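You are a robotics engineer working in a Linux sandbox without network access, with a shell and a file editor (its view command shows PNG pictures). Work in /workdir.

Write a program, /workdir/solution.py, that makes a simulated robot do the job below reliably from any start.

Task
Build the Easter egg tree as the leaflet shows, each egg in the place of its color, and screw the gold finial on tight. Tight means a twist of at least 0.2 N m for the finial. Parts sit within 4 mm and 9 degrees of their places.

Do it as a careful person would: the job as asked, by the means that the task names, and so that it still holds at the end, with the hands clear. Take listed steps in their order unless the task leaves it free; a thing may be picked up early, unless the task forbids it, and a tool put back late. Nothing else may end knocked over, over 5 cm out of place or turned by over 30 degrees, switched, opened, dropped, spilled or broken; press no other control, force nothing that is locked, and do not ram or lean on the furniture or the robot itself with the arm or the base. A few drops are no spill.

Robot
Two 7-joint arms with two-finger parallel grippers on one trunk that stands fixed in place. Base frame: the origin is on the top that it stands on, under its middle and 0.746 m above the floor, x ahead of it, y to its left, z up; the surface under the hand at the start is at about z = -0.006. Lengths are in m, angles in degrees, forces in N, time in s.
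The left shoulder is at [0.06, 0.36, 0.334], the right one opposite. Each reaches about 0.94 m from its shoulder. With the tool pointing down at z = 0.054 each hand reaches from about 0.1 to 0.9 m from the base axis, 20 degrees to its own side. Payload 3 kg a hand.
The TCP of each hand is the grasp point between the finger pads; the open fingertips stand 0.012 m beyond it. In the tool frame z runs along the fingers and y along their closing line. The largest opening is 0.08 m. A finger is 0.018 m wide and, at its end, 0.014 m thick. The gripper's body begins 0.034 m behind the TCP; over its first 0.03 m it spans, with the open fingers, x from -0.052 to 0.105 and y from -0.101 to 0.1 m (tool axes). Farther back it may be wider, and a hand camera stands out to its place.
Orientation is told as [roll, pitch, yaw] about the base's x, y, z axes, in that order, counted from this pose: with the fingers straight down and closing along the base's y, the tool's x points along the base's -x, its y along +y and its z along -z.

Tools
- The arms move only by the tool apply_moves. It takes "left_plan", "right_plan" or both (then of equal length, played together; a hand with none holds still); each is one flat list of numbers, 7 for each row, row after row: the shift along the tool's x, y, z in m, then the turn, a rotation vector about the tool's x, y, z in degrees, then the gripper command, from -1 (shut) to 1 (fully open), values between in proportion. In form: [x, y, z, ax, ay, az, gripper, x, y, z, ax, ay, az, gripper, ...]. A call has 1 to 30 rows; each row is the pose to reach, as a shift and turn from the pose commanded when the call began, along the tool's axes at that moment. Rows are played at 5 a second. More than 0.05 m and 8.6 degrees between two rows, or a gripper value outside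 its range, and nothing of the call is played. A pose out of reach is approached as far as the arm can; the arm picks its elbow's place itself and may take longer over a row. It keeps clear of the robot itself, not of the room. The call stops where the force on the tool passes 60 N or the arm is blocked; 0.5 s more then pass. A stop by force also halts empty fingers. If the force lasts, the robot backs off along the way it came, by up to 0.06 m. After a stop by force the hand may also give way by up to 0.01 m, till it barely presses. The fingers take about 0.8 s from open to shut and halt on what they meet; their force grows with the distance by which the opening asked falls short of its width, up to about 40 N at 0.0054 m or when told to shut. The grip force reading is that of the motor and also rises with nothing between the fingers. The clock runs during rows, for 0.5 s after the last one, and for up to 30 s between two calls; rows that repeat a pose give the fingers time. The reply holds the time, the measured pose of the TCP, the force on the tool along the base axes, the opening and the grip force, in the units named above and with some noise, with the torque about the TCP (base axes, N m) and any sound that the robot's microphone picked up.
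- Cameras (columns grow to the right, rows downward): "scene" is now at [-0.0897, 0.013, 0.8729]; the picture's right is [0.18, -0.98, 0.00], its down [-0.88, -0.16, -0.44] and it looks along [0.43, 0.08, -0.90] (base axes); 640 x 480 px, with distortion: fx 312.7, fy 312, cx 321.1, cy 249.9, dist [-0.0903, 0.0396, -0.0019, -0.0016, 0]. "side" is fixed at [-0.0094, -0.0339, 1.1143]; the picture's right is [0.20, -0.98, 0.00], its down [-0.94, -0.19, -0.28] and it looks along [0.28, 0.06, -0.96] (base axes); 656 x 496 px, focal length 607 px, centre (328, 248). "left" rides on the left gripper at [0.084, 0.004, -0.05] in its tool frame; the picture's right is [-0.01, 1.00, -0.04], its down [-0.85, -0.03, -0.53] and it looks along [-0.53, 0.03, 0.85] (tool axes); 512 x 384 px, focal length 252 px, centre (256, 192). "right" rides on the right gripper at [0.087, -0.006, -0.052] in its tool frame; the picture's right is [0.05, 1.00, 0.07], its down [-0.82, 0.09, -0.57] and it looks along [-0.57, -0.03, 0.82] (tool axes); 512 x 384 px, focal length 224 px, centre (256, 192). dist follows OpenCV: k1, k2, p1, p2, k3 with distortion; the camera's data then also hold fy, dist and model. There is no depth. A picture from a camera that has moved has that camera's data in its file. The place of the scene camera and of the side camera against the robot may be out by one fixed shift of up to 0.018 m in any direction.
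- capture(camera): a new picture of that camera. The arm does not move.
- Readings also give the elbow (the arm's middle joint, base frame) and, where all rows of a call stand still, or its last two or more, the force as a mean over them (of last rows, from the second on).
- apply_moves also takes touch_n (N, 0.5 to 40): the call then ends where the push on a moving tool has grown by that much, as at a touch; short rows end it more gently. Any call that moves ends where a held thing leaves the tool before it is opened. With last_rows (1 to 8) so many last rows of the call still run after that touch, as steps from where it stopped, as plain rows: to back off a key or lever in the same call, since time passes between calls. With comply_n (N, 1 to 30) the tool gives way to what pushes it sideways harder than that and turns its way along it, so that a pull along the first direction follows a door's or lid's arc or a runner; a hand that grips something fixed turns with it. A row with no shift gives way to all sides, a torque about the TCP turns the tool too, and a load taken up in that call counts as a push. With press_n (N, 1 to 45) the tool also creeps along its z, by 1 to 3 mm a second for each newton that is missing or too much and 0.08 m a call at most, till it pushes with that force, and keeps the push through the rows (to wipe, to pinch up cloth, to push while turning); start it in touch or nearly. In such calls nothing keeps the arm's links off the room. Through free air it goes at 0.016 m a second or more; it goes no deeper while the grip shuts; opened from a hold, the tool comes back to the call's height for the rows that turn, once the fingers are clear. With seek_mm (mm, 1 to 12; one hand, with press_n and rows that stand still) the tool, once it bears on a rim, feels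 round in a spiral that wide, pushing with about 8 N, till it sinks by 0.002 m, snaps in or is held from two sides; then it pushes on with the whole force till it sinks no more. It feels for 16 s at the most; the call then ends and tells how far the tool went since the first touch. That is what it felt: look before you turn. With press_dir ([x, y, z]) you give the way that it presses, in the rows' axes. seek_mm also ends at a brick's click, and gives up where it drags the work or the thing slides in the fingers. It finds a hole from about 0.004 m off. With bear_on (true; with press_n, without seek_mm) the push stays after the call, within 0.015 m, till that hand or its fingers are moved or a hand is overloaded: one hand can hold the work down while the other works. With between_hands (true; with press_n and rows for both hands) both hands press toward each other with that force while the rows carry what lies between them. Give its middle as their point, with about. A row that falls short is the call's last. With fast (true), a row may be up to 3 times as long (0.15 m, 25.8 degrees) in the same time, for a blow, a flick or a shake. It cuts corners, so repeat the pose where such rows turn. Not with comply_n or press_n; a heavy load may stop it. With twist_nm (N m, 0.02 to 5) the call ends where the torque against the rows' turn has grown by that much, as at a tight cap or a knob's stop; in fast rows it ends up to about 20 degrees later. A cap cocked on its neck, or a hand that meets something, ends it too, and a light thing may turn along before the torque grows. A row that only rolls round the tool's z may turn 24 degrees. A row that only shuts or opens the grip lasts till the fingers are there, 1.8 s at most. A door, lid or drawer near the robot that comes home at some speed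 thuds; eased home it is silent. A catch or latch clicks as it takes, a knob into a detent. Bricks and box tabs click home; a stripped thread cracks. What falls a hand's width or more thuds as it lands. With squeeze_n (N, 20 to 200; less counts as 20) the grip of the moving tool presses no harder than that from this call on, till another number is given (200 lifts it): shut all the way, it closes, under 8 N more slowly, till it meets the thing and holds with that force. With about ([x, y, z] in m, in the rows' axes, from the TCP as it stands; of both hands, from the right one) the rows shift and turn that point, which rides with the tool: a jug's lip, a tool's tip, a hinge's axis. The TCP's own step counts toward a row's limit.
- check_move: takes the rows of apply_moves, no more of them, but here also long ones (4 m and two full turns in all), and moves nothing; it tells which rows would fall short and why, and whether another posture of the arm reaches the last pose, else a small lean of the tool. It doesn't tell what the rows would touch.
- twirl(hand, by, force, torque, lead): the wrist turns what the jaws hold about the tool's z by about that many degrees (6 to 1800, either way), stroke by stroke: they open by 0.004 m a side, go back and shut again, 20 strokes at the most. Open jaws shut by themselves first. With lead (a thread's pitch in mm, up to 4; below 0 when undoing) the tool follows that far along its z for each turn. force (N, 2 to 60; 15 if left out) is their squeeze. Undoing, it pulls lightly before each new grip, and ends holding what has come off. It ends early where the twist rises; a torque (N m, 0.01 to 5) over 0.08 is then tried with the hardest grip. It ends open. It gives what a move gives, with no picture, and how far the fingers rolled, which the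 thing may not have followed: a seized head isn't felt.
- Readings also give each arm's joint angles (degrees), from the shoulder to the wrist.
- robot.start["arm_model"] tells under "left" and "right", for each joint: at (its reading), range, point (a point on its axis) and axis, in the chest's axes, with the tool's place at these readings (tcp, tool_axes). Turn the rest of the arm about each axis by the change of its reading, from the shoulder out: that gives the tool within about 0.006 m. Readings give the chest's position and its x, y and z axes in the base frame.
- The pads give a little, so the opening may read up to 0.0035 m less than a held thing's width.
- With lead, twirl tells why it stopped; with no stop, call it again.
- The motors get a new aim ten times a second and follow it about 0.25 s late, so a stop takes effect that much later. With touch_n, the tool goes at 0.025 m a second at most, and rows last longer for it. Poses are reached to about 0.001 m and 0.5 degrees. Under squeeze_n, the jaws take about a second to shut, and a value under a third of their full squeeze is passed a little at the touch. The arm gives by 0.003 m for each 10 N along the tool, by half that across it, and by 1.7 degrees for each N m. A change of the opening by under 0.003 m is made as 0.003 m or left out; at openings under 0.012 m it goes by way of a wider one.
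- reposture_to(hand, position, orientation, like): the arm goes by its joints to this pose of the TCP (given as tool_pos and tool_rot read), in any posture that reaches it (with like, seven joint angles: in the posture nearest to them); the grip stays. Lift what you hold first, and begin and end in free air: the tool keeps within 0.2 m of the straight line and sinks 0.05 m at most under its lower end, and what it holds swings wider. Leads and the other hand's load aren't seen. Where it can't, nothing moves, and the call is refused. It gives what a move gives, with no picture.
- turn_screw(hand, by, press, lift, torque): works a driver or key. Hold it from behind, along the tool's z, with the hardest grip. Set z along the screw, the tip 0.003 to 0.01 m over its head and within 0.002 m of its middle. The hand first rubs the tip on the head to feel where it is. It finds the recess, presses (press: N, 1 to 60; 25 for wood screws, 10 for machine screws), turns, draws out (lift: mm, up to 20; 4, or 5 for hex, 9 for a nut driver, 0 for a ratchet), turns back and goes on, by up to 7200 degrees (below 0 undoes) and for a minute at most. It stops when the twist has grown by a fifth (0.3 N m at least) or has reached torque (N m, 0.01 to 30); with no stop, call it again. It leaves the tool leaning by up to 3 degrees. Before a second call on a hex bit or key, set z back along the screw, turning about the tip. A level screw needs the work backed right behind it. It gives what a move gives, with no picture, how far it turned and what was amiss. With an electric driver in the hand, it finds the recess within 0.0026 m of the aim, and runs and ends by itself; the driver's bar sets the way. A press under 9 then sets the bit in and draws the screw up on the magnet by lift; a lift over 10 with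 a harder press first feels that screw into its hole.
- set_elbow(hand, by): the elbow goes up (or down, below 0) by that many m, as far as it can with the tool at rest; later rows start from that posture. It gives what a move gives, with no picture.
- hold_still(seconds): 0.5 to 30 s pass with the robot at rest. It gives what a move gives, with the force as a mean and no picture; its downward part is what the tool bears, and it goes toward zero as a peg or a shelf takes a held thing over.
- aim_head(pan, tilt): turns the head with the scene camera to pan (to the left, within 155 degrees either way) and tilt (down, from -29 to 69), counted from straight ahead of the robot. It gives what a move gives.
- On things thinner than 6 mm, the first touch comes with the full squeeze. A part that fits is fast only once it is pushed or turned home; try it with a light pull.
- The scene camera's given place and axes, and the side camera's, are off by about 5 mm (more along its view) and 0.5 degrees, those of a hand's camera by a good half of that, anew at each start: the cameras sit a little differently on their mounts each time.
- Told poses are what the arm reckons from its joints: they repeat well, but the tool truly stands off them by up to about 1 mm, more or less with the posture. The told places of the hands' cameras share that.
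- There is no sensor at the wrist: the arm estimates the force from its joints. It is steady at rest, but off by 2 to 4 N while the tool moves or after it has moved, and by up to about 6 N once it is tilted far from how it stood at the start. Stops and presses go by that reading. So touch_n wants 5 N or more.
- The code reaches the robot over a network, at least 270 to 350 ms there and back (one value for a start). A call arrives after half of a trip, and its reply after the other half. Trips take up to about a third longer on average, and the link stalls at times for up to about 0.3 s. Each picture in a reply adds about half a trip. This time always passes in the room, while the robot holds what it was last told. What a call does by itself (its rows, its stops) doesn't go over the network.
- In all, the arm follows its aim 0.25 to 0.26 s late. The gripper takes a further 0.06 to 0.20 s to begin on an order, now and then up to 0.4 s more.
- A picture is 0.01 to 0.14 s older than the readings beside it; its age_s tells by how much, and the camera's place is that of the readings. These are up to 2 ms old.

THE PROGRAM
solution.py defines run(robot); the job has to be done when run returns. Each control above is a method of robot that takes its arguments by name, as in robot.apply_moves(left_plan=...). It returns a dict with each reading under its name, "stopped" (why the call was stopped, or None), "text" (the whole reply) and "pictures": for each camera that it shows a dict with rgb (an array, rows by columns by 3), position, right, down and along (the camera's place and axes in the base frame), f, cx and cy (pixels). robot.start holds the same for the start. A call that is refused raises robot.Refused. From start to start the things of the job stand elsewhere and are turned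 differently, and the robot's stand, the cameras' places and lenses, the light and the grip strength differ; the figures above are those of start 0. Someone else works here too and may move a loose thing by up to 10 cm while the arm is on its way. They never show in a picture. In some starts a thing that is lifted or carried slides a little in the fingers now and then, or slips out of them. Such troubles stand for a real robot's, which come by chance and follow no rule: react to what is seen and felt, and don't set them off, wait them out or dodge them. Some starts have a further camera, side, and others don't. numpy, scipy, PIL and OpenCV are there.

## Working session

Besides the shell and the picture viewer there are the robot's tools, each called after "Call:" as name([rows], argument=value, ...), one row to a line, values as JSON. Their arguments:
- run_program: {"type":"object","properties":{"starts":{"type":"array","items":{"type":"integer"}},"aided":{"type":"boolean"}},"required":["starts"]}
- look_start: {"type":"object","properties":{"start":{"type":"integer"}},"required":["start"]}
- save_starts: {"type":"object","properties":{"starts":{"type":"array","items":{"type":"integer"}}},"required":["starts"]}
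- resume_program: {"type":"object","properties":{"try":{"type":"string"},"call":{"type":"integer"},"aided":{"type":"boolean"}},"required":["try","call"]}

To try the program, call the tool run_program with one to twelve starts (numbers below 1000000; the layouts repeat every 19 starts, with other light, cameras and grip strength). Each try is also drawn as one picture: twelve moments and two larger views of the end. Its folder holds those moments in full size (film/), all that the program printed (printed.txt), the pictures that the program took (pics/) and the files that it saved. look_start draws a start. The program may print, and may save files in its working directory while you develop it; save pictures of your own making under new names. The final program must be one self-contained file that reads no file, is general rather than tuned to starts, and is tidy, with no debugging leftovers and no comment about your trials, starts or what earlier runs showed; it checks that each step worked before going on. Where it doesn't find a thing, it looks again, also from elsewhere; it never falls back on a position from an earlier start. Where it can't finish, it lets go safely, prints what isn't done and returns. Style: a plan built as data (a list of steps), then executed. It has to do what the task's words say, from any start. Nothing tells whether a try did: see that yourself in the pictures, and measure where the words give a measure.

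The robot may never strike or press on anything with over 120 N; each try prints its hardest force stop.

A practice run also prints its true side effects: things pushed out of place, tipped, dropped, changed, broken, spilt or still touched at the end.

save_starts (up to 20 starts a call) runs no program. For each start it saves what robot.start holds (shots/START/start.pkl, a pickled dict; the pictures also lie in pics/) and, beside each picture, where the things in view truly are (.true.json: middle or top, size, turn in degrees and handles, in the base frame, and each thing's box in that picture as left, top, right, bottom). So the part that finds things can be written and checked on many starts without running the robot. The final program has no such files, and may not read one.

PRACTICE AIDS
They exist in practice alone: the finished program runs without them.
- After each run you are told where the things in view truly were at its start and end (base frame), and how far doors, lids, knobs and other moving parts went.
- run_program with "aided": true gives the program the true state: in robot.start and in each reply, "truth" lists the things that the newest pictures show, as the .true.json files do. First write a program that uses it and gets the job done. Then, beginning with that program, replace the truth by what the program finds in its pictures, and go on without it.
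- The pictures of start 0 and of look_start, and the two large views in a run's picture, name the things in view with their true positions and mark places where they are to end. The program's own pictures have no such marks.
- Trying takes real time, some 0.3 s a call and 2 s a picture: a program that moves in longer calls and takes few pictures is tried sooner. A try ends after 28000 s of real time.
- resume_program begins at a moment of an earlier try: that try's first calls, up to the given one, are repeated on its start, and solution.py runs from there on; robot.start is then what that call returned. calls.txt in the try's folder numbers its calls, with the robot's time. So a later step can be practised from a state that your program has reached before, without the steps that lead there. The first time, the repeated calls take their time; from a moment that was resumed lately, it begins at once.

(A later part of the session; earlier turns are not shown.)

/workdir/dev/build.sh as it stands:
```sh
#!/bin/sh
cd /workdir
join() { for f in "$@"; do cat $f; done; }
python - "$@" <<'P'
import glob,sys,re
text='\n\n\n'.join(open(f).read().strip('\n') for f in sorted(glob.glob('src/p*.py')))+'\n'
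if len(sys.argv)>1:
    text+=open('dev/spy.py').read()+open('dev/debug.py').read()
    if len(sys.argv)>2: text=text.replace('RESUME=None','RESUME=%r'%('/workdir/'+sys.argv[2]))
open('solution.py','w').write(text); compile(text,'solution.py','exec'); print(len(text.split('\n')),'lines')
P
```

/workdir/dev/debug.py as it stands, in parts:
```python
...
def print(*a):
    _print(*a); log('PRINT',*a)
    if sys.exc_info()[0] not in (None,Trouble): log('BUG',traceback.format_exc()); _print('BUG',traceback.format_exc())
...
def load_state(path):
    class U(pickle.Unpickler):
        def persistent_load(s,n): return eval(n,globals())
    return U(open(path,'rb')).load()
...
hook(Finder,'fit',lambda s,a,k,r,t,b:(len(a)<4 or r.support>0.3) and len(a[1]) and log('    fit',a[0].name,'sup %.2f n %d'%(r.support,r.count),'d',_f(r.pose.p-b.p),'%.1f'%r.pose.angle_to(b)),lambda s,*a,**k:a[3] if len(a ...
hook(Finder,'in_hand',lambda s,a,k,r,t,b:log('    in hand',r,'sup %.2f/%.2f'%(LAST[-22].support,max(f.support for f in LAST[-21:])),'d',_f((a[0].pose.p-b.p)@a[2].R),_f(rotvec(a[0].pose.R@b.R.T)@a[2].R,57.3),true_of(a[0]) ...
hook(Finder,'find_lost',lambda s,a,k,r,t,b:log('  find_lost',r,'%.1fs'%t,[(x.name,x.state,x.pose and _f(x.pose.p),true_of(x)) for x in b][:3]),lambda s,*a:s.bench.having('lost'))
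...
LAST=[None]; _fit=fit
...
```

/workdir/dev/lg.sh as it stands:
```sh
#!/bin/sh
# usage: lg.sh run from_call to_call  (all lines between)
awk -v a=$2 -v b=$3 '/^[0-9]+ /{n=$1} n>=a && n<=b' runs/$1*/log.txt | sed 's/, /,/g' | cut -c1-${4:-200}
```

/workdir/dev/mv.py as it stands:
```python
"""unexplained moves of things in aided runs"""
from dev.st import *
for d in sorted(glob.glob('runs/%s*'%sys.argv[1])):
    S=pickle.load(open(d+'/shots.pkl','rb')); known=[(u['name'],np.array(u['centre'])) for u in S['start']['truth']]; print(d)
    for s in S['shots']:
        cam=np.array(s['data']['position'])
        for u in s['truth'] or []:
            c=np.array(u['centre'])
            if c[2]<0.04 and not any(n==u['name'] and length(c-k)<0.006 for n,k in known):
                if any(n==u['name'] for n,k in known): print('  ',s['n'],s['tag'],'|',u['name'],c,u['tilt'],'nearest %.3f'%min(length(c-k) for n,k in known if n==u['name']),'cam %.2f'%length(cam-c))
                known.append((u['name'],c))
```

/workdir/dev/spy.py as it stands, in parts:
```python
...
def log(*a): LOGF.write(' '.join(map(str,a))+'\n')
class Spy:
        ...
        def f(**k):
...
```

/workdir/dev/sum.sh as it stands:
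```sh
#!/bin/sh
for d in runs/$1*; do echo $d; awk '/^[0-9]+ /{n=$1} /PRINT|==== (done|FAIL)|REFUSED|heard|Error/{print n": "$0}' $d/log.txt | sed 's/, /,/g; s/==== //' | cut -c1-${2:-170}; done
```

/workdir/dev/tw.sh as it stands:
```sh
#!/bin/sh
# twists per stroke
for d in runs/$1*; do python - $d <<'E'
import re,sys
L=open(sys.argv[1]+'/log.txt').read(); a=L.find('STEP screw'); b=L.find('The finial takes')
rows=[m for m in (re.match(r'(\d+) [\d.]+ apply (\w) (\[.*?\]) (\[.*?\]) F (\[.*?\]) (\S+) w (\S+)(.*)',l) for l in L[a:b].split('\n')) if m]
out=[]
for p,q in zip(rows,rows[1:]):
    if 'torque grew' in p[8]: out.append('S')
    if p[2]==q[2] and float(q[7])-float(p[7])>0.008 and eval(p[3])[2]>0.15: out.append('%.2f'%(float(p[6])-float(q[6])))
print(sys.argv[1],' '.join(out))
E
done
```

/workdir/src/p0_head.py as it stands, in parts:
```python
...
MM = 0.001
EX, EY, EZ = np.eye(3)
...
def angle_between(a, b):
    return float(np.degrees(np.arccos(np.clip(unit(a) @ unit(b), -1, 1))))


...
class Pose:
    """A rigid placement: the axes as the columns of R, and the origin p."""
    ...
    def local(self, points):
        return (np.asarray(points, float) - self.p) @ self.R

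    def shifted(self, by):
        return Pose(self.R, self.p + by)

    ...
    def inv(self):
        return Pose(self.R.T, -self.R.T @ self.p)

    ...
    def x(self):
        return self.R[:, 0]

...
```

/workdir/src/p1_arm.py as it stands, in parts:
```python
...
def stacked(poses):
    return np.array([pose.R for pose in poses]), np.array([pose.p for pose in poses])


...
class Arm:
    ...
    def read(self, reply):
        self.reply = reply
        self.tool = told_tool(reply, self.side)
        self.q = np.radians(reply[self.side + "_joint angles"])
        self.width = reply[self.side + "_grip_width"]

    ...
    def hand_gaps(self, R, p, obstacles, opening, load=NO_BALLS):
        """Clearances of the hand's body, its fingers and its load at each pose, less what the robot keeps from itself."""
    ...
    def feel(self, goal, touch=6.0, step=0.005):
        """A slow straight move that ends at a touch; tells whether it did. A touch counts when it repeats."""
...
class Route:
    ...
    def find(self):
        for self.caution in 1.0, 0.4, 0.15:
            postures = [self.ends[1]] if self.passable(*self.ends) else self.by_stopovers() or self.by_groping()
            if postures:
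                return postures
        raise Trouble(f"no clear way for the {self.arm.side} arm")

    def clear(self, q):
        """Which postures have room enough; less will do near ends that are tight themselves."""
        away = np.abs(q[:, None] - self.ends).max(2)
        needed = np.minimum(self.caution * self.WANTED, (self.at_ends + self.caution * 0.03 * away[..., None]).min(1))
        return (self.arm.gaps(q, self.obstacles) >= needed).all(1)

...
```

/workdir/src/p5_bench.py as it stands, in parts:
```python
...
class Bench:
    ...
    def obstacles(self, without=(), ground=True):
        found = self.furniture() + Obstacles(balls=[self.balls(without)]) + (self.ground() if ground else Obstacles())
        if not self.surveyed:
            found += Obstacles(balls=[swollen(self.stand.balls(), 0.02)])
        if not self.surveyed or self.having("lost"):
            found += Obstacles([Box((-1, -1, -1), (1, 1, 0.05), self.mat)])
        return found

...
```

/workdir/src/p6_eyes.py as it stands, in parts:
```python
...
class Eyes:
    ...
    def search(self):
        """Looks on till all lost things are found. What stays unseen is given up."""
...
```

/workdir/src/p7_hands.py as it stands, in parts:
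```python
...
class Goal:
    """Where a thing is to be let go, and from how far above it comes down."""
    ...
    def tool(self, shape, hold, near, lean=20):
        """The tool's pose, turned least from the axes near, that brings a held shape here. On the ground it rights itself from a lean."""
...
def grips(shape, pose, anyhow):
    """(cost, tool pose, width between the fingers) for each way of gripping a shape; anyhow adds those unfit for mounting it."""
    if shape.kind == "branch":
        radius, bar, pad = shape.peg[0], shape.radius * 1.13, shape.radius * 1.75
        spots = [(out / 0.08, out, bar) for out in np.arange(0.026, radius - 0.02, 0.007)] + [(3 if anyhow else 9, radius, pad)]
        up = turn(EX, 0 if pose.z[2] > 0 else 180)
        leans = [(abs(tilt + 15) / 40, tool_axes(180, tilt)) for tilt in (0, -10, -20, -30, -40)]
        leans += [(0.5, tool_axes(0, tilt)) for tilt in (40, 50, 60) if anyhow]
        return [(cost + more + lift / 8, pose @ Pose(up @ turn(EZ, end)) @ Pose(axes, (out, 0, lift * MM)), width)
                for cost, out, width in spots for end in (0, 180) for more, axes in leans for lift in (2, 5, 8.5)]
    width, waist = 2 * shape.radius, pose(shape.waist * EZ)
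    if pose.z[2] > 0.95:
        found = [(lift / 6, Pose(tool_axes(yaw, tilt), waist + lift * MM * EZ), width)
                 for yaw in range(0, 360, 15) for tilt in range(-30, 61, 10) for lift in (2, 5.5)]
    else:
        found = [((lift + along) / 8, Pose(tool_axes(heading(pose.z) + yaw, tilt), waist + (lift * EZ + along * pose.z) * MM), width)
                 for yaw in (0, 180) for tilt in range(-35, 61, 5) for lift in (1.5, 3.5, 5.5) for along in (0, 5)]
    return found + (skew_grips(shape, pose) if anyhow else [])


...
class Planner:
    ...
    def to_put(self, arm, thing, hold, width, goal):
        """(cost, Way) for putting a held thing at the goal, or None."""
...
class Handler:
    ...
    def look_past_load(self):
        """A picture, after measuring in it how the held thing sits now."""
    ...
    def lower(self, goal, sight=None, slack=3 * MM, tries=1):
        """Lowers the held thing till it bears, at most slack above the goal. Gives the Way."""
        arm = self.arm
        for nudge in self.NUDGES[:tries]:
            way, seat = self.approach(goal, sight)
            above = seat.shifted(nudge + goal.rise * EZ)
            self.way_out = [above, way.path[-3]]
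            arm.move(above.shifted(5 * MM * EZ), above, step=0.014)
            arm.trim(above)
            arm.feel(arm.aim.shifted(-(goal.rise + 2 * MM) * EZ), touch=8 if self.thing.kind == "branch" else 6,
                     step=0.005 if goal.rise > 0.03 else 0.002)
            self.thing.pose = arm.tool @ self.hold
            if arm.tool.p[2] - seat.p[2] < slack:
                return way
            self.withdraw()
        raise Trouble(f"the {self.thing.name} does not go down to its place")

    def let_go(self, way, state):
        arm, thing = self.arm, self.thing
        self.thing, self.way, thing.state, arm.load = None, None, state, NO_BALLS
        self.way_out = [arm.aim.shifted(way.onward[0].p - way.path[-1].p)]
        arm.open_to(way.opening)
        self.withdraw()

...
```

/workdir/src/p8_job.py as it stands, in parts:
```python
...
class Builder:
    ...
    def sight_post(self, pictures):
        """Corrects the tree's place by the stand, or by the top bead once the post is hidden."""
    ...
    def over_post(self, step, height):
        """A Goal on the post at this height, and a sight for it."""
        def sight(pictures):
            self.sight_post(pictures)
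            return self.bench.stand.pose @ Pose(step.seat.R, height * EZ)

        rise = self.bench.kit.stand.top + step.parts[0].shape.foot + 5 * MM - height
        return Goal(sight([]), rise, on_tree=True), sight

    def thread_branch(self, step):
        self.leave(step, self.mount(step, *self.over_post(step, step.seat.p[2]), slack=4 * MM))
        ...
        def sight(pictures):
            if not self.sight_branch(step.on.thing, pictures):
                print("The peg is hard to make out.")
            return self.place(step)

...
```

```bash
cd /workdir && python - <<'E'
from dev.ed import sub
sub('''        def sight(pictures):
            self.sight_post(pictures)
            return self.bench.stand.pose @ Pose(step.seat.R, height * EZ)

        rise = self.bench.kit.stand.top + step.parts[0].shape.foot + 5 * MM - height
        return Goal(sight([]), rise, on_tree=True), sight
''','''        def sight(pictures):
            self.sight_post(pictures)
            return self.bench.stand.pose @ seat

        seat = Pose(step.seat.R, height * EZ)
        rise = self.bench.kit.stand.top + step.parts[0].shape.foot + 5 * MM - height
        return Goal(self.bench.stand.pose @ seat, rise, on_tree=True), sight
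''')
E
cat > dev/b5.py <<'E'
from dev.st import *
import re
run='037_start41'
call=re.search(r'STEP thread on the short branch call (\d+)',open('runs/%s/log.txt'%run).read())[1]
B=load_state('%s/state_%s.pkl'%(run,call)); step=[s for s in B.plan if not s.done][0]; t=step.parts[0]; bench=B.bench
goal,_=B.over_post(step,step.seat.p[2]); around=bench.obstacles([t],ground=False); arm=B.arms[0]
for c,g,w in grips(t.shape,t.pose,False):
    l=(t.pose.local(g.p)*1000).round(); h=arm.hand_gaps(*stacked([g]),around,w+6.5*MM)[0]*1000
    if h[1]>-0.5 and l[2]>7 and abs(l[0])<70:
        put=B.planner.to_put(arm,t,g.inv@t.pose,w,goal)
        print(l,'tilt %.0f'%np.degrees(np.arcsin(g.x[2])),h[:2].round(1),put and round(put[0],1))
E
python -m dev.b5
```

```text
[26. -0.  9.] tilt -0 [41.1  6.5] None
[26. -0.  9.] tilt -10 [37.8  7.8] None
[26. -0.  9.] tilt -20 [32.8  9.6] None
[26. -0.  9.] tilt -30 [27.2 11.1] None
[26. -0.  9.] tilt -40 [21.6 11.8] 2.6
[-26.   0.   8.] tilt 0 [29.7  0.7] None
[-26.   0.   8.] tilt -10 [23.5 -0.3] None
[33. -0.  8.] tilt -0 [41.1  1.5] None
[33. -0.  8.] tilt -10 [36.5  1.8] None
[33. -0.  8.] tilt -20 [30.3  3.2] None
[33. -0.  8.] tilt -30 [24.5  5.2] None
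[33. -0.  8.] tilt -40 [19.2  6.6] 1.8
[-33.   0.   9.] tilt 0 [23.1  0.7] None
[-33.   0.   9.] tilt -10 [16.9  0.1] None
[40. -0.  8.] tilt -0 [38.9  0.6] None
[40. -0.  8.] tilt -40 [17.2  1.2] 1.5
[-40.   0.   8.] tilt 0 [16.7  0.7] None
[-40.   0.   8.] tilt -10 [10.4  1.3] None
[-40.   0.   8.] tilt -20 [4.9 1.3] None
[-40.   0.   8.] tilt -30 [0.1 0.7] 1.8
[-40.   0.   8.] tilt -40 [-6.  -0.4] 1.5
[47. -0.  8.] tilt -0 [35.9  0.6] None
[47. -0.  8.] tilt -10 [30.6 -0.2] None
[-47.   0.   8.] tilt 0 [10.8  1.4] None
[-47.   0.   8.] tilt -10 [4.7 2.5] None
[-47.   0.   8.] tilt -20 [0.7 3.7] 1.8
[-47.   0.   8.] tilt -30 [-3.3  4.2] 1.2
[-47.   0.   8.] tilt -40 [-6.4  4.1] 1.5
[54. -0.  9.] tilt -0 [33.9  0.6] None
[54. -0.  9.] tilt -10 [29.5  0.9] None
[54. -0.  9.] tilt -20 [25.3 -0.1] 0.9
[-54.   0.   9.] tilt 0 [6.1 6.1] None
[-54.   0.   9.] tilt -10 [0.9 5.7] None
[-54.   0.   9.] tilt -20 [-3.3  6.4] 0.9
[-54.   0.   9.] tilt -30 [-3.3  7.7] 1.0
[-54.   0.   9.] tilt -40 [-3.3  8.6] 1.5
```

```bash
cd /workdir && python - <<'E'
from dev.ed import sub
sub("for lift in (2, 5, 8.5)]","for lift in (2, 5, 8, 10)]")
sub('''            arm.feel(arm.aim.shifted(-(goal.rise + 2 * MM) * EZ), touch=8 if self.thing.kind == "branch" else 6,
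                     step=0.005 if goal.rise > 0.03 else 0.002)
            self.thing.pose = arm.tool @ self.hold
            if arm.tool.p[2] - seat.p[2] < slack:
                return way
''','''            heights = [goal.rise - 18 * MM, 0] if self.thing.kind == "branch" and goal.on_tree else [0]
            if all(self.sinks(goal, seat, height, slack) for height in heights):
                return way
''')
sub('''    def let_go(self, way, state):''','''    def sinks(self, goal, seat, height, slack):
        """Feels down to a height over the seat; tells whether the hand got there and the thing went along."""
        arm, thing, before = self.arm, self.thing, self.hold
        depth = arm.tool.p[2] - seat.p[2] - height + 2 * MM
        arm.feel(arm.aim.shifted(-depth * EZ), touch=8 if thing.kind == "branch" else 6, step=0.005 if goal.rise > 0.03 else 0.002)
        thing.pose = arm.tool @ before
        if arm.tool.p[2] - seat.p[2] - height > slack:
            return False
        if goal.on_tree:
            self.look_past_load()
        return (arm.tool.R @ (self.hold.p - before.p))[2] < slack + MM and angle_between(self.hold.z, before.z) < 12

    def let_go(self, way, state):''')
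E
python -m dev.b4; grep -n "LAST\[" dev/debug.py | cut -c1-200
```

```text
035_start5 5.5 right [33.  0.  8.] tilt -30 [-52. 257.  17.] 0.9285969881055779
035_start6 5.2 right [47.  0. 10.] tilt -20 [-76. 254.  17.] 0.93545470280204
035_start8 5.7 left [-47.   0.  10.] tilt -30 [-78. 244.  18.] 0.9583404258474024
036_start22 5.5 left [-54.   0.  10.] tilt -20 [-61. 237.  17.] 0.9843047002249873
036_start24 5.1 right [33.  0.  8.] tilt -30 [-52. 257.  17.] 0.928867411853128
037_start40 5.7 right [40.  0. 10.] tilt -30 [-60. 255.  18.] 0.943594556605276
037_start41 5.8 left [54. -0. 10.] tilt -20 [-61. 237.  17.] 0.9832978415468124
40:hook(Finder,'in_hand',lambda s,a,k,r,t,b:log('    in hand',r,'sup %.2f/%.2f'%(LAST[-22].support,max(f.support for f in LAST[-21:])),'d',_f((a[0].pose.p-b.p)@a[2].R),_f(rotvec(a[0].pose.R@b.R.T)@a[2
47:    LAST.append(_fit(*a,**k)); del LAST[:-30]; return LAST[-1]
```

```bash
cd /workdir && python - <<'E'
s=open('dev/debug.py').read()
s=s.replace("(LAST[-22].support,max(f.support for f in LAST[-21:]))","(LAST[0].support,max(f.support for f in LAST[1:]))").replace("'%.1fs'%t),lambda s,*a:a[0].pose)","'%.1fs'%t),lambda s,*a:LAST.clear() or a[0].pose)").replace("del LAST[:-30]","del LAST[:-60]")
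open('dev/debug.py','w').write(s)
E
grep -c "LAST.clear" dev/debug.py; dev/build.sh debug; rm -rf runs/00* runs/01* runs/02[0-5]*; OMP_NUM_THREADS=1 timeout 500 python -m dev.fake 3 2>&1 | tail -5
```

```text
1
2469 lines
  File "<frozen runpy>", line 88, in _run_code
  File "/workdir/dev/fake.py", line 4, in <module>
    START=pickle.load(open('/workdir/runs/021_start0/shots.pkl','rb'))['start']
                      ~~~~^^^^^^^^^^^^^^^^^^^^^^^^^^^^^^^^^^^^^^^^^^^
FileNotFoundError: [Errno 2] No such file or directory: '/workdir/runs/021_start0/shots.pkl'
```

```bash
cd /workdir && ls runs | tr '\n' ' '; grep -n "runs/" dev/fake.py dev/mv.py | cut -c1-160; sed -i 's#runs/021_start0#runs/033_start0#' dev/fake.py; OMP_NUM_THREADS=1 timeout 500 python -m dev.fake 3 2>&1 | tail -5 | cut -c1-250
```

```text
026_start0 027_start0 028_start0 029_start0 030_start0 031_start0 032_start0 033_start1 033_start2 033_start3 033_start4 033_start5 033_start6 034_start6 035_start19 035_start4 035_start5 035_start6 035_start7 035_start8 036_start20 036_start21 036_start22 036_start23 036_start24 036_start25 036_start26 037_start23 037_start38 037_start39 037_start40 037_start41 037_start42 dev/fake.py:4:START=pickle.load(open('/workdir/runs/021_start0/shots.pkl','rb'))['start']
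dev/mv.py:3:for d in sorted(glob.glob('runs/%s*'%sys.argv[1])):
  File "<frozen runpy>", line 88, in _run_code
  File "/workdir/dev/fake.py", line 4, in <module>
    START=pickle.load(open('/workdir/runs/033_start0/shots.pkl','rb'))['start']
                      ~~~~^^^^^^^^^^^^^^^^^^^^^^^^^^^^^^^^^^^^^^^^^^^
FileNotFoundError: [Errno 2] No such file or directory: '/workdir/runs/033_start0/shots.pkl'
```

```bash
cd /workdir && ls runs/026_start0/shots.pkl shots/0/start.pkl; sed -i "s#pickle.load(open('/workdir/runs/033_start0/shots.pkl','rb'))\['start'\]#pickle.load(open('/workdir/shots/0/start.pkl','rb'))#" dev/fake.py; OMP_NUM_THREADS=1 timeout 500 python -m dev.fake 3 2>&1 | tail -5 | cut -c1-250
```

```text
runs/026_start0/shots.pkl
shots/0/start.pkl
   to_take yellow egg 2 0.7 0.2
set the green egg on the shortest branch 48
   to_take green egg 2 6.1 3.6
look the tree over 53
3 53s calls 370 short 0 {'aside': 4, 'worst': [('f', 6.8), ('e', 6.1)], 'grope': [(3, 0), (2, 0), (4, 0), (5, 1)], 'held': 5.7} []
```

Call:
run_program(starts=[41,43,44,45,46,61], aided=true)

```text
start 41: the program ran to its end; ended at 1172 s after 690 calls; force stops 0; side effects: none; picture: runs/038_start41/film.png
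truly, at the start (base frame, m): longest branch middle [0.429, 0.289, 0.027], turned 75.0 degrees; spacer bead middle [0.421, -0.205, 0.019], turned 145.0 degrees; pink peg egg middle [0.504, -0.196, 0.027], turned -92.0 degrees; blue peg egg middle [0.349, -0.159, 0.027], turned 17.0 degrees; long branch middle [0.545, 0.292, 0.027], turned 83.0 degrees; spacer bead middle [0.489, -0.339, 0.019], turned -13.0 degrees; yellow peg egg middle [0.381, -0.056, 0.027], turned 126.0 degrees; green peg egg middle [0.253, -0.121, 0.027], turned -148.0 degrees; short branch middle [0.358, 0.289, 0.027], turned 73.0 degrees; spacer bead middle [0.211, 0.069, 0.011], turned 167.0 degrees; blue peg egg middle [0.474, -0.12, 0.027], turned -49.0 degrees; pink peg egg middle [0.454, -0.238, 0.027], turned -154.0 degrees; shortest branch middle [0.491, 0.279, 0.027], turned -97.0 degrees; spacer bead middle [0.23, -0.002, 0.019], turned 69.0 degrees; green peg egg middle [0.336, -0.326, 0.027], turned -170.0 degrees; yellow peg egg middle [0.262, 0.233, 0.027], turned 87.0 degrees
truly, at the end (base frame, m): longest branch middle [0.425, 0.048, 0.063], turned 83.0 degrees; spacer bead middle [0.425, 0.048, 0.189], turned -27.0 degrees; pink peg egg middle [0.414, -0.026, 0.159], turned -122.0 degrees; blue peg egg middle [0.41, -0.076, 0.084], turned 45.0 degrees; long branch middle [0.425, 0.048, 0.1], turned 173.0 degrees; spacer bead middle [0.425, 0.048, 0.114], turned -126.0 degrees; yellow peg egg middle [0.323, 0.06, 0.122], turned 173.0 degrees; green peg egg middle [0.526, 0.035, 0.122], turned -144.0 degrees; short branch middle [0.425, 0.048, 0.138], turned 83.0 degrees; spacer bead middle [0.425, 0.048, 0.151], turned 32.0 degrees; blue peg egg middle [0.435, 0.123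, 0.159], turned -18.0 degrees; pink peg egg middle [0.439, 0.172, 0.084], turned 56.0 degrees; shortest branch middle [0.425, 0.048, 0.175], turned -8.0 degrees; spacer bead middle [0.425, 0.048, 0.076], turned -59.0 degrees; green peg egg middle [0.37, 0.056, 0.197], turned -144.0 degrees; yellow peg egg middle [0.48, 0.04, 0.197], turned 72.0 degrees
The finial takes 0.60 N m after 4.7 turns.
The tree is built and its finial is tight.
wall 1557 robot 1402 calls 690 rss 408

start 43: the program ran to its end; ended at 1192 s after 728 calls; force stops 0; side effects: none; picture: runs/038_start43/film.png
truly, at the start (base frame, m): longest branch middle [0.315, 0.296, 0.024], turned 96.0 degrees; spacer bead middle [0.143, 0.107, 0.009], turned 116.0 degrees; pink peg egg middle [0.489, -0.319, 0.016], turned 14.0 degrees; blue peg egg middle [0.553, -0.302, 0.016], turned -48.0 degrees; long branch middle [0.429, 0.318, 0.024], turned 93.0 degrees; spacer bead middle [0.372, -0.245, 0.016], turned -97.0 degrees; yellow peg egg middle [0.371, -0.158, 0.024], turned -66.0 degrees; green peg egg middle [0.555, -0.174, 0.01], turned 70.0 degrees; short branch middle [0.265, 0.302, 0.024], turned 93.0 degrees; spacer bead middle [0.181, -0.097, 0.009], turned -157.0 degrees; blue peg egg middle [0.479, -0.006, 0.024], turned 126.0 degrees; pink peg egg middle [0.212, 0.206, 0.024], turned 140.0 degrees; shortest branch middle [0.371, 0.303, 0.024], turned 107.0 degrees; spacer bead middle [0.49, 0.05, 0.016], turned -150.0 degrees; green peg egg middle [0.17, 0.288, 0.024], turned 34.0 degrees; yellow peg egg middle [0.457, -0.181, 0.024], turned 23.0 degrees
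truly, at the end (base frame, m): longest branch middle [0.373, 0.074, 0.057], turned 97.0 degrees; spacer bead middle [0.373, 0.075, 0.176], turned 24.0 degrees; pink peg egg middle [0.38, 0.005, 0.148], turned -151.0 degrees; blue peg egg middle [0.365, 0.146, 0.148], turned -14.0 degrees; long branch middle [0.373, 0.075, 0.092], turned 7.0 degrees; spacer bead middle [0.373, 0.075, 0.141], turned -85.0 degrees; yellow peg egg middle [0.277, 0.064, 0.113], turned -34.0 degrees; green peg egg middle [0.321, 0.071, 0.183], turned -146.0 degrees; short branch middle [0.373, 0.075, 0.128], turned 96.0 degrees; spacer bead middle [0.373, 0.074, 0.105], turned -82.0 degrees; blue peg egg middle [0.388, -0.042, 0.078], turned -158.0 degrees; pink peg egg middle [0.358, 0.191, 0.078], turned -55.0 degrees; shortest branch middle [0.373, 0.075, 0.163], turned -175.0 degrees; spacer bead middle [0.373, 0.074, 0.07], turned 16.0 degrees; green peg egg middle [0.469, 0.086, 0.113], turned 59.0 degrees; yellow peg egg middle [0.425, 0.08, 0.183], turned -97.0 degrees
To thread on the short branch: the short branch is not where it was.
The finial takes 0.60 N m after 6.0 turns.
The blue egg is hard to make out in the hand.
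The tree is built and its finial is tight.
wall 1660 robot 1549 calls 727 rss 547

start 44: the program ran to its end; ended at 1324 s after 719 calls; force stops 0; side effects: none; picture: runs/038_start44/film.png
truly, at the start (base frame, m): longest branch middle [0.327, 0.301, 0.027], turned 98.0 degrees; spacer bead middle [0.491, -0.166, 0.019], turned -145.0 degrees; pink peg egg middle [0.437, -0.236, 0.027], turned -34.0 degrees; blue peg egg middle [0.349, -0.359, 0.013], turned 175.0 degrees; long branch middle [0.43, 0.318, 0.027], turned 94.0 degrees; spacer bead middle [0.198, 0.197, 0.019], turned -60.0 degrees; yellow peg egg middle [0.524, -0.035, 0.015], turned 45.0 degrees; green peg egg middle [0.564, -0.248, 0.013], turned 51.0 degrees; short branch middle [0.248, 0.294, 0.027], turned 86.0 degrees; spacer bead middle [0.524, -0.3, 0.019], turned 35.0 degrees; blue peg egg middle [0.315, -0.071, 0.027], turned 175.0 degrees; pink peg egg middle [0.205, 0.29, 0.027], turned 96.0 degrees; shortest branch middle [0.377, 0.292, 0.027], turned 93.0 degrees; spacer bead middle [0.205, -0.142, 0.019], turned 161.0 degrees; green peg egg middle [0.293, -0.154, 0.027], turned 21.0 degrees; yellow peg egg middle [0.351, -0.141, 0.027], turned 173.0 degrees
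truly, at the end (base frame, m): longest branch middle [0.371, 0.069, 0.061], turned 94.0 degrees; spacer bead middle [0.372, 0.069, 0.074], turned -144.0 degrees; pink peg egg middle [0.363, 0.187, 0.081], turned -65.0 degrees; blue peg egg middle [0.367, 0.14, 0.152], turned -162.0 degrees; long branch middle [0.372, 0.069, 0.096], turned 4.0 degrees; spacer bead middle [0.371, 0.07, 0.18], turned 13.0 degrees; yellow peg egg middle [0.424, 0.072, 0.188], turned 99.0 degrees; green peg egg middle [0.319, 0.066, 0.188], turned -148.0 degrees; short branch middle [0.372, 0.069, 0.132], turned 94.0 degrees; blue peg egg middle [0.379, -0.048, 0.081], turned -171.0 degrees; pink peg egg middle [0.376, -0.002, 0.152], turned 156.0 degrees; shortest branch middle [0.372, 0.069, 0.167], turned 3.0 degrees; spacer bead middle [0.372, 0.069, 0.145], turned -143.0 degrees; green peg egg middle [0.468, 0.076, 0.117], turned -176.0 degrees; yellow peg egg middle [0.275, 0.063, 0.117], turned -173.0 degrees; finial middle [0.371, 0.069, 0.215], turned 164.0 degrees
The finial takes 0.43 N m after 6.4 turns.
To set the pink egg on the short branch: the pink egg is not where it was.
To set the blue egg on the short branch: something nearby is not where it was.
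The tree is built and its finial is tight.
wall 1873 robot 1647 calls 719 rss 383

start 45: the program ran to its end; ended at 1117 s after 686 calls; force stops 0; side effects: none; picture: runs/038_start45/film.png
truly, at the start (base frame, m): longest branch middle [0.361, 0.234, 0.024], turned 88.0 degrees; spacer bead middle [0.169, 0.045, 0.009], turned 69.0 degrees; pink peg egg middle [0.403, -0.26, 0.023], turned 175.0 degrees; blue peg egg middle [0.364, -0.431, 0.016], turned 125.0 degrees; long branch middle [0.472, 0.226, 0.024], turned 103.0 degrees; spacer bead middle [0.209, -0.156, 0.016], turned 91.0 degrees; yellow peg egg middle [0.334, -0.263, 0.023], turned -133.0 degrees; green peg egg middle [0.469, -0.43, 0.016], turned -2.0 degrees; short branch middle [0.277, 0.227, 0.02], turned -67.0 degrees; spacer bead middle [0.267, -0.121, 0.016], turned -73.0 degrees; blue peg egg middle [0.22, 0.139, 0.024], turned -104.0 degrees; pink peg egg middle [0.426, -0.372, 0.023], turned -126.0 degrees; shortest branch middle [0.412, 0.218, 0.024], turned 86.0 degrees; spacer bead middle [0.348, -0.123, 0.016], turned 38.0 degrees; green peg egg middle [0.355, -0.315, 0.023], turned -6.0 degrees; yellow peg egg middle [0.344, -0.204, 0.023], turned 55.0 degrees
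truly, at the end (base frame, m): longest branch middle [0.372, -0.013, 0.058], turned 85.0 degrees; spacer bead middle [0.372, -0.013, 0.18], turned 36.0 degrees; pink peg egg middle [0.382, 0.107, 0.079], turned -80.0 degrees; blue peg egg middle [0.381, 0.059, 0.151], turned 170.0 degrees; long branch middle [0.372, -0.013, 0.094], turned 173.0 degrees; spacer bead middle [0.372, -0.013, 0.107], turned 26.0 degrees; yellow peg egg middle [0.425, -0.02, 0.187], turned -178.0 degrees; green peg egg middle [0.47, -0.024, 0.115], turned -4.0 degrees; short branch middle [0.372, -0.013, 0.13], turned 82.0 degrees; spacer bead middle [0.372, -0.013, 0.071], turned -34.0 degrees; blue peg egg middle [0.361, -0.132, 0.079], turned 121.0 degrees; pink peg egg middle [0.362, -0.085, 0.151], turned 174.0 degrees; shortest branch middle [0.372, -0.013, 0.166], turned -8.0 degrees; spacer bead middle [0.372, -0.013, 0.144], turned 81.0 degrees; green peg egg middle [0.319, -0.004, 0.187], turned -174.0 degrees; yellow peg egg middle [0.274, -0.001, 0.115], turned -35.0 degrees
To thread a bead on the short branch: the bead is not where it was.
The finial takes 0.48 N m after 5.3 turns.
The tree is built and its finial is tight.
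wall 1589 robot 1505 calls 686 rss 398

start 46: the program ran to its end; ended at 1124 s after 667 calls; force stops 0; side effects: none; picture: runs/038_start46/film.png
truly, at the start (base frame, m): longest branch middle [0.401, 0.266, 0.019], turned 85.0 degrees; spacer bead middle [0.469, -0.05, 0.011], turned 87.0 degrees; pink peg egg middle [0.46, -0.375, 0.011], turned 53.0 degrees; blue peg egg middle [0.24, -0.174, 0.019], turned -73.0 degrees; long branch middle [0.526, 0.263, 0.019], turned 98.0 degrees; spacer bead middle [0.255, 0.318, 0.011], turned 65.0 degrees; yellow peg egg middle [0.51, -0.302, 0.019], turned -41.0 degrees; green peg egg middle [0.398, -0.372, 0.011], turned -170.0 degrees; short branch middle [0.318, 0.279, 0.019], turned -74.0 degrees; spacer bead middle [0.193, 0.117, 0.003], turned -78.0 degrees; blue peg egg middle [0.575, -0.26, 0.005], turned -72.0 degrees; pink peg egg middle [0.426, -0.286, 0.019], turned -122.0 degrees; shortest branch middle [0.459, 0.271, 0.019], turned 91.0 degrees; spacer bead middle [0.178, -0.056, 0.003], turned -164.0 degrees; green peg egg middle [0.487, -0.166, 0.019], turned 177.0 degrees; yellow peg egg middle [0.349, -0.278, 0.019], turned -114.0 degrees
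truly, at the end (base frame, m): longest branch middle [0.42, 0.041, 0.053], turned 88.0 degrees; spacer bead middle [0.42, 0.041, 0.067], turned -154.0 degrees; pink peg egg middle [0.416, -0.032, 0.147], turned -23.0 degrees; blue peg egg middle [0.415, -0.08, 0.075], turned -134.0 degrees; long branch middle [0.42, 0.041, 0.09], turned 178.0 degrees; spacer bead middle [0.419, 0.041, 0.176], turned 123.0 degrees; yellow peg egg middle [0.473, 0.037, 0.184], turned -86.0 degrees; green peg egg middle [0.365, 0.045, 0.184], turned -50.0 degrees; short branch middle [0.419, 0.041, 0.126], turned -93.0 degrees; spacer bead middle [0.419, 0.041, 0.14], turned 115.0 degrees; blue peg egg middle [0.423, 0.114, 0.147], turned -104.0 degrees; pink peg egg middle [0.424, 0.162, 0.074], turned 161.0 degrees; shortest branch middle [0.419, 0.041, 0.163], turned -4.0 degrees; spacer bead middle [0.419, 0.041, 0.103], turned -132.0 degrees; green peg egg middle [0.519, 0.038, 0.111], turned -33.0 degrees; yellow peg egg middle [0.32, 0.044, 0.111], turned -9.0 degrees
The finial takes 0.50 N m after 5.1 turns.
The tree is built and its finial is tight.
wall 1495 robot 1408 calls 666 rss 356

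start 61: the program ran to its end; ended at 1242 s after 737 calls; force stops 0; side effects: none; picture: runs/038_start61/film.png
truly, at the start (base frame, m): longest branch middle [0.361, 0.321, 0.024], turned 112.0 degrees; spacer bead middle [0.232, 0.234, 0.016], turned -31.0 degrees; pink peg egg middle [0.41, -0.121, 0.024], turned 6.0 degrees; blue peg egg middle [0.558, -0.265, 0.024], turned 77.0 degrees; long branch middle [0.455, 0.331, 0.024], turned 103.0 degrees; spacer bead middle [0.457, 0.008, 0.016], turned -102.0 degrees; yellow peg egg middle [0.479, -0.098, 0.024], turned 71.0 degrees; green peg egg middle [0.329, 0.185, 0.024], turned 128.0 degrees; short branch middle [0.277, 0.318, 0.024], turned -82.0 degrees; spacer bead middle [0.19, 0.303, 0.016], turned 27.0 degrees; blue peg egg middle [0.601, -0.134, 0.009], turned 91.0 degrees; pink peg egg middle [0.327, -0.086, 0.024], turned 31.0 degrees; shortest branch middle [0.409, 0.335, 0.024], turned -77.0 degrees; spacer bead middle [0.368, -0.367, 0.008], turned -62.0 degrees; green peg egg middle [0.404, -0.187, 0.024], turned 58.0 degrees; yellow peg egg middle [0.484, -0.318, 0.016], turned 87.0 degrees
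truly, at the end (base frame, m): longest branch middle [0.403, 0.096, 0.059], turned 95.0 degrees; spacer bead middle [0.404, 0.096, 0.11], turned -7.0 degrees; pink peg egg middle [0.407, 0.021, 0.156], turned 20.0 degrees; blue peg egg middle [0.413, -0.028, 0.081], turned -14.0 degrees; long branch middle [0.403, 0.096, 0.097], turned -176.0 degrees; spacer bead middle [0.403, 0.096, 0.073], turned 160.0 degrees; yellow peg egg middle [0.459, 0.098, 0.193], turned -168.0 degrees; green peg egg middle [0.505, 0.104, 0.118], turned 83.0 degrees; short branch middle [0.403, 0.096, 0.134], turned -88.0 degrees; spacer bead middle [0.403, 0.096, 0.185], turned 81.0 degrees; blue peg egg middle [0.4, 0.171, 0.156], turned -42.0 degrees; pink peg egg middle [0.394, 0.221, 0.081], turned -74.0 degrees; shortest branch middle [0.403, 0.096, 0.171], turned -178.0 degrees; spacer bead middle [0.403, 0.096, 0.148], turned 7.0 degrees; green peg egg middle [0.348, 0.094, 0.193], turned 178.0 degrees; yellow peg egg middle [0.302, 0.089, 0.118], turned -168.0 degrees
To thread a bead on the long branch: the bead is not where it was.
The finial takes 0.40 N m after 5.6 turns.
The tree is built and its finial is tight.
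wall 1769 robot 1640 calls 737 rss 518
```

```bash
cd /workdir && python -m dev.b1 038; dev/tw.sh 038; cat > dev/ih.py <<'E'
import re,glob,sys
import numpy as np
n=0
for f in sorted(glob.glob('runs/%s*/log.txt'%sys.argv[1])):
    step=''; seats=0
    for l in open(f):
        if '==== STEP' in l: step=l[10:45].strip(); seats=0
        if l.startswith('  seat') and eval(l[l.find('goal')+5:])[2]>40:
            seats+=1
            if seats==2: print(f[5:17],step,'SECOND SEAT')
        m=re.search(r'in hand (\w+) sup ([\d.]+)/([\d.]+) d \[([^\]]*)\] \[([^\]]*)\](.*)',l)
        if m:
            n+=1; d=np.array(eval(m[4])); r=np.array(eval(m[5]))
            if abs(r).max()>3.5 or np.linalg.norm(d)>2.5 or m[1]=='False': print(f[5:17],step[:28],seats,l.strip()[8:130].replace(', ',','))
print(n)
E
python dev/ih.py 038
```

```text
8 41     ?     o82 l 2 t-10 n1 | -0.0  0.2 o82 l 2 t-10 n1 | -0.2 -0.1 o55 l10 t-20 n1 |  0.2 -0.1 o26 l 2 t-20 n1
8 43     ?     o82 l 1 t-10 n1 | -1.2  0.8 o62 l 3 t-20 n1 | -0.0 -0.4 o48 l12 t-21 n1 |  0.2  0.0 o26 l11 t-20 n1
8 44     ?     o96 l 2 t -0 n1 | -0.4 -0.1 o61 l 2 t-20 n1 |  0.0 -0.2 o48 l11 t-20 n1 | -0.1 -0.5 o26 l 2 t-30 n1
8 45     ?     o90 l 2 t-10 n1 | -0.9  0.1 o76 l 2 t-10 n1 |  0.0  0.4 o48 l10 t-15 n1 | -1.7  0.9 o26 l 2 t-30 n2
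8 46     ?     o82 l 2 t-10 n1 | -0.3  0.6 o75 l 8 t-10 n1 | -0.6  0.1 o47 l10 t-30 n1 | -0.9  0.5 o26 l 2 t-20 n1
8 61     ?     o90 l 2 t-10 n1 | -0.6 -0.1 o82 l 2 t-10 n1 |  1.7  0.5 o58 l12 t-20 n1 |  0.2  0.4 o28 l-0 t-30 n3
runs/038_start41 0.01 -0.01 S 0.02 -0.02 0.03 0.05 0.13 S 0.22 S -0.14
runs/038_start43 0.01 -0.01 -0.02 0.05 0.02 0.02 -0.02 0.13 S 0.23 0.23 0.33 0.39 0.37 S -0.30
runs/038_start44 -0.07 0.00 0.02 0.07 0.00 -0.03 -0.05 -0.02 S 0.29 0.33 0.43
runs/038_start45 0.00 0.08 S -0.01 0.00 S 0.01 -0.02 0.04 0.19 0.24 0.29 0.32 0.39 0.48
runs/038_start46 0.06 -0.02 0.01 0.00 -0.02 0.02 S 0.29 0.37 0.33 0.50
runs/038_start61 0.01 -0.04 -0.01 0.01 -0.02 -0.01 0.04 S 0.29 0.40
038_start43/ set the blue egg on the long 1 False sup 0.28/0.31 d [0.0,0.0,0.0] [0.0,0.0,0.0] ERR [-0.5,1.3,-0.1] tilt 0/0 0.2s
038_start43/ set the green egg on the sho 0 True sup 0.77/0.77 d [3.0,-0.1,0.2] [0.0,1.3,0.1] ERR [-0.5,0.5,0.1] tilt 2/3 0.0s
038_start44/ thread a bead on the longest 1 True sup 0.49/0.56 d [0.3,-0.0,-0.2] [-0.5,-3.7,0.1] ERR [-0.3,0.5,-0.6] tilt 4/1 0.2s
038_start44/ thread a bead on the short b 1 True sup 0.45/0.52 d [-0.1,0.1,-0.1] [-0.2,-3.6,-0.1] ERR [-0.7,0.4,-0.3] tilt 4/1 0.2s
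038_start45/ clear the ground round the s 0 True sup 0.64/0.68 d [-2.1,0.4,1.5] [0.0,-0.9,0.0] ERR [0.2,0.2,-0.7] tilt 1/0 0.3s
038_start45/ thread a bead on the long br 0 True sup 0.59/0.66 d [-3.1,0.4,1.7] [0.8,-1.8,-0.5] ERR [0.4,-0.1,-0.8] tilt 2/0 0.2s
038_start45/ thread a bead on the short b 0 True sup 0.56/0.59 d [-2.7,0.4,1.3] [0.1,-0.6,0.0] ERR [-0.1,0.4,-0.2] tilt 1/1 0.2s
038_start45/ thread on the shortest branc 0 True sup 0.59/0.85 d [-6.4,0.2,-5.0] [-0.6,-6.6,0.2] ERR [-2.3,0.9,8.0] tilt 7/1 yaw 175.5/-4.0 0.6s
038_start45/ thread on the shortest branc 0 True sup 0.69/0.86 d [4.3,-0.0,1.2] [-0.0,3.1,0.2] ERR [1.5,-0.2,4.5] tilt 4/1 yaw 175.5/-4.0 0.4s
038_start45/ thread on the shortest branc 1 True sup 0.77/0.84 d [-0.8,0.1,3.2] [-0.3,0.3,0.0] ERR [-1.6,0.2,0.7] tilt 0/1 yaw 175.9/-4.0 0.3s
038_start45/ thread on the shortest branch call SECOND SEAT
038_start45/ thread a bead on the shortes 0 True sup 0.53/0.69 d [-2.6,0.6,0.8] [0.1,7.6,-1.1] ERR [-0.7,-0.0,-0.9] tilt 7/8 0.2s
038_start45/ set the green egg on the lon 0 True sup 0.69/0.82 d [0.0,0.5,-0.6] [0.2,-4.4,1.3] ERR [-0.6,0.4,1.6] tilt 4/2 0.2s
038_start61/ thread a bead on the longest 1 True sup 0.46/0.54 d [0.9,-0.0,-0.5] [-0.4,-3.8,-0.0] ERR [0.3,0.2,-1.0] tilt 4/1 0.2s
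038_start61/ thread on the short branch c 0 True sup 0.22/0.79 d [8.9,0.6,18.3] [-1.1,17.4,0.1] ERR [-0.5,1.4,-0.4] tilt 17/18 yaw 97.4/-83.0 0.3s
038_start61/ thread on the shortest branc 0 True sup 0.68/0.89 d [-3.7,-0.0,-3.1] [-0.3,-3.7,-0.1] ERR [-0.6,0.3,3.9] tilt 4/1 yaw -173.2/-173.0 0.3s
038_start61/ thread on the shortest branch call SECOND SEAT
038_start61/ set the blue egg on the shor 0 True sup 0.63/0.64 d [2.4,0.8,1.4] [-0.5,-0.5,0.2] ERR [0.1,0.5,0.1] tilt 100/100 0.2s
365
```

```bash
cd /workdir && for s in 41 43; do n=$(dev/sum.sh 038_start$s | grep "finial takes" | cut -d: -f1); dev/lg.sh 038_start$s $((n-6)) $n 130; echo; done; n=$(grep "STEP thread on the short " runs/038_start61/log.txt | awk '{print $NF}'); dev/lg.sh 038_start61 $((n+6)) $((n+17)) 150;  n=$(grep "STEP thread on the shortest" runs/038_start61/log.txt | awk '{print $NF}'); dev/lg.sh 038_start61 $((n+1)) $((n+50)) 150 | grep "in hand\|seat\|touch\|capture"
```

```text
438 785.4 apply r [0.4257,0.0471,0.2236] [0.1,-0.1,-170.9] F [0.9,0.1,-3.2] 0.03 w 0.0294  ['stopped in row 3 (right hand): the to
439 788.6 apply r [0.4257,0.0471,0.2236] [0.1,-0.1,173.4] F [1.0,-0.3,-2.7] 0.26 w 0.0294  
440 789.8 apply r [0.4257,0.0471,0.2235] [0.1,-0.1,173.1] F [1.1,-0.3,-2.6] 0.04 w 0.0414  
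441 790.8 apply r [0.427,0.0473,0.2246] [0.1,-0.1,173.1] F [1.0,-0.1,-2.8] -0.02 w 0.0414  
442 792.2 apply r [0.4263,0.0472,0.2242] [0.1,-0.1,173.1] F [0.5,-0.4,-2.4] -0.03 w 0.0294  
443 796.0 apply r [0.4263,0.047,0.2242] [0.1,-0.1,158.1] F [1.1,-0.1,-0.1] 0.18 w 0.0294  ['stopped in row 8 (right hand): the tor
444 797.2 apply r [0.4263,0.0471,0.2241] [0.1,-0.1,158.1] F [1.3,-0.1,-0.2] 0.32 w 0.0414  
PRINT The finial takes 0.60 N m after 4.7 turns.

479 807.6 apply l [0.3734,0.0748,0.2084] [-0.1,-0.1,-57.7] F [-0.7,0.0,0.3] 0.12 w 0.0403  
480 808.8 apply l [0.3734,0.0748,0.2084] [-0.1,-0.1,-57.6] F [-0.7,0.1,0.4] 0.13 w 0.0274  
481 812.8 apply l [0.3735,0.0749,0.2084] [-0.1,-0.1,-72.9] F [-1.0,-0.1,-0.3] 0.47 w 0.0274  
482 814.0 apply l [0.3735,0.0749,0.2083] [-0.1,-0.1,-73.5] F [-0.7,0.0,-0.5] 0.1 w 0.0406  
483 815.2 apply l [0.3735,0.0749,0.2084] [-0.1,-0.1,-73.5] F [-0.2,-0.2,-0.7] 0.06 w 0.0274  
484 818.8 apply l [0.3733,0.075,0.2083] [-0.2,-0.1,-87.2] F [-2.4,-0.1,-0.6] -0.16 w 0.0277  ['stopped in row 8 (left hand): the t
485 820.0 apply l [0.3734,0.075,0.2083] [-0.2,-0.1,-86.7] F [-1.5,-0.2,-0.8] 0.14 w 0.0395  
PRINT The finial takes 0.60 N m after 6.0 turns.

243 429.0 apply r [0.2843,0.2638,0.0264] [1.0,-19.9,97.5] F [0.5,-1.1,0.9] 0.01 w 0.0315  
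244 capture right #65
    fit bead sup 0.52 n 76 d [0.5,-0.9,-0.0] 1.0
    fit shortest branch sup 0.36 n 88 d [-0.1,0.4,0.0] 0.1
    fit short branch sup 0.50 n 164 d [-0.0,0.7,-0.3] 0.6
245 430.6 apply r [0.2851,0.265,0.0252] [1.0,-19.9,97.5] F [0.2,-1.6,1.0] 0.11 w 0.0315  
246 431.6 apply r [0.2842,0.2654,0.0268] [0.9,-19.9,98.0] F [1.0,-1.4,0.4] -0.03 w 0.0315  
247 433.2 apply r [0.2845,0.2652,0.0267] [1.5,-20.0,97.7] F [0.5,-1.8,0.2] -0.02 w 0.0168  
248 435.0 apply r [0.2881,0.2456,0.0922] [0.9,-20.0,97.9] F [0.5,0.7,-0.7] -0.03 w 0.0181  
249 436.9 repos r [0.3382,0.1707,0.2179] [-0.6,-17.6,98.2] F [0.7,0.4,-0.6] -0.02 w 0.0168 [46,12,15,126,15,29,-49] 
250 438.5 repos r [0.3898,0.0227,0.2703] [1.6,-19.6,95.9] F [0.0,0.0,-1.2] -0.03 w 0.0168 [36,-7,10,140,28,39,-70] 
251 capture right #66
    in hand True sup 0.22/0.79 d [8.9,0.6,18.3] [-1.1,17.4,0.1] ERR [-0.5,1.4,-0.4] tilt 17/18 yaw 97.4/-83.0 0.3s
252 440.5 apply r [0.4303,0.0268,0.2701] [1.6,-19.7,96.0] F [0.3,-0.8,-1.1] -0.03 w 0.0168  
253 capture right #67
    in hand True sup 0.74/0.78 d [-0.0,0.0,0.1] [-0.1,0.0,0.1] ERR [-1.2,1.7,-0.9] tilt 17/18 yaw 97.5/-83.0 0.3s
    fit stand sup 0.65 n 413 d [-0.1,0.9,0.0] 0.0
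254 443.1 repos r [0.391,0.0065,0.2665] [0.8,-37.0,95.4] F [2.2,0.2,-1.5] 0.15 w 0.0168 [42,-10,1,145,59,35,-99] 
295 capture left #79
298 capture left #80
306 capture left #81
    in hand True sup 0.68/0.89 d [-3.7,-0.0,-3.1] [-0.3,-3.7,-0.1] ERR [-0.6,0.3,3.9] tilt 4/1 yaw -173.2/-173.0 0.3s
308 capture left #82
    in hand True sup 0.90/0.92 d [-0.2,-0.0,0.0] [-0.0,-0.1,0.0] ERR [-0.3,-0.1,4.0] tilt 4/1 yaw -173.2/-173.0 0.3s
  seat [431.5,98.1,165.2] goal [403.4,95.0,165.6]
312 530.1 apply l [0.4321,0.0977,0.2148] [0.4,-26.1,-173.9] F [0.5,-2.4,1.1] 0.11 w 0.0176  ['touch']
314 capture left #83
    in hand True sup 0.86/0.90 d [-0.3,0.0,0.4] [0.0,-0.1,0.0] ERR [-1.3,0.4,4.3] tilt 0/4 yaw -173.6/-174.0 0.3s
315 534.8 apply l [0.4308,0.0983,0.1702] [-0.2,-26.1,-173.7] F [-2.3,-3.4,0.9] 0.12 w 0.0176  ['touch']
316 536.1 apply l [0.4311,0.0985,0.1697] [-0.1,-26.3,-173.7] F [0.5,-2.4,1.8] 0.09 w 0.0176  ['touch']
319 capture left #84
    in hand True sup 0.79/0.84 d [-0.3,-0.0,1.5] [0.0,-0.1,-0.0] ERR [-2.5,-0.3,1.7] tilt 0/2 yaw -173.6/-174.0 0.3s
321 capture left #85
    in hand True sup 0.82/0.86 d [0.2,0.0,0.2] [0.0,0.2,0.0] ERR [-2.3,0.2,1.3] tilt 0/2 yaw -173.7/-174.0 0.3s
  seat [432.9,98.5,167.2] goal [403.6,95.3,166.1]
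323 545.8 apply l [0.4324,0.0979,0.2128] [0.0,-26.1,-173.8] F [-0.3,-1.8,2.6] 0.04 w 0.0176  ['touch']
324 547.1 apply l [0.4329,0.0976,0.2125] [0.0,-26.1,-173.8] F [0.1,-1.9,4.0] 0.05 w 0.0176  ['touch']
327 capture left #86
    in hand True sup 0.83/0.86 d [2.0,0.0,-0.3] [0.1,-0.2,-0.0] ERR [-0.2,0.4,0.0] tilt 0/0 yaw -173.7/-174.0 0.3s
329 capture left #87
    in hand True sup 0.87/0.87 d [-0.0,-0.0,0.1] [-0.1,0.1,-0.0] ERR [0.0,0.4,0.0] tilt 0/0 yaw -173.7/-174.0 0.3s
  seat [431.0,98.4,168.0] goal [403.5,95.4,166.1]
331 559.1 apply l [0.4324,0.0985,0.2018] [0.0,-26.1,-173.8] F [1.2,-2.7,1.8] 0.0 w 0.0176  ['touch']
333 capture left #88
    in hand True sup 0.83/0.86 d [0.4,-0.0,-0.1] [0.0,-0.0,-0.0] ERR [0.6,0.4,-0.3] tilt 0/0 yaw -173.7/-174.0 0.3s
334 563.5 apply l [0.4314,0.0977,0.1676] [0.0,-26.1,-173.8] F [-1.0,0.9,1.3] 0.15 w 0.0176  ['touch']
336 capture left #89
    in hand True sup 0.86/0.85 d [-0.1,-0.0,-0.4] [-0.1,-0.3,-0.0] ERR [-0.1,0.4,0.2] tilt 1/1 yaw -173.6/-174.0 0.3s
339 capture left #90
```

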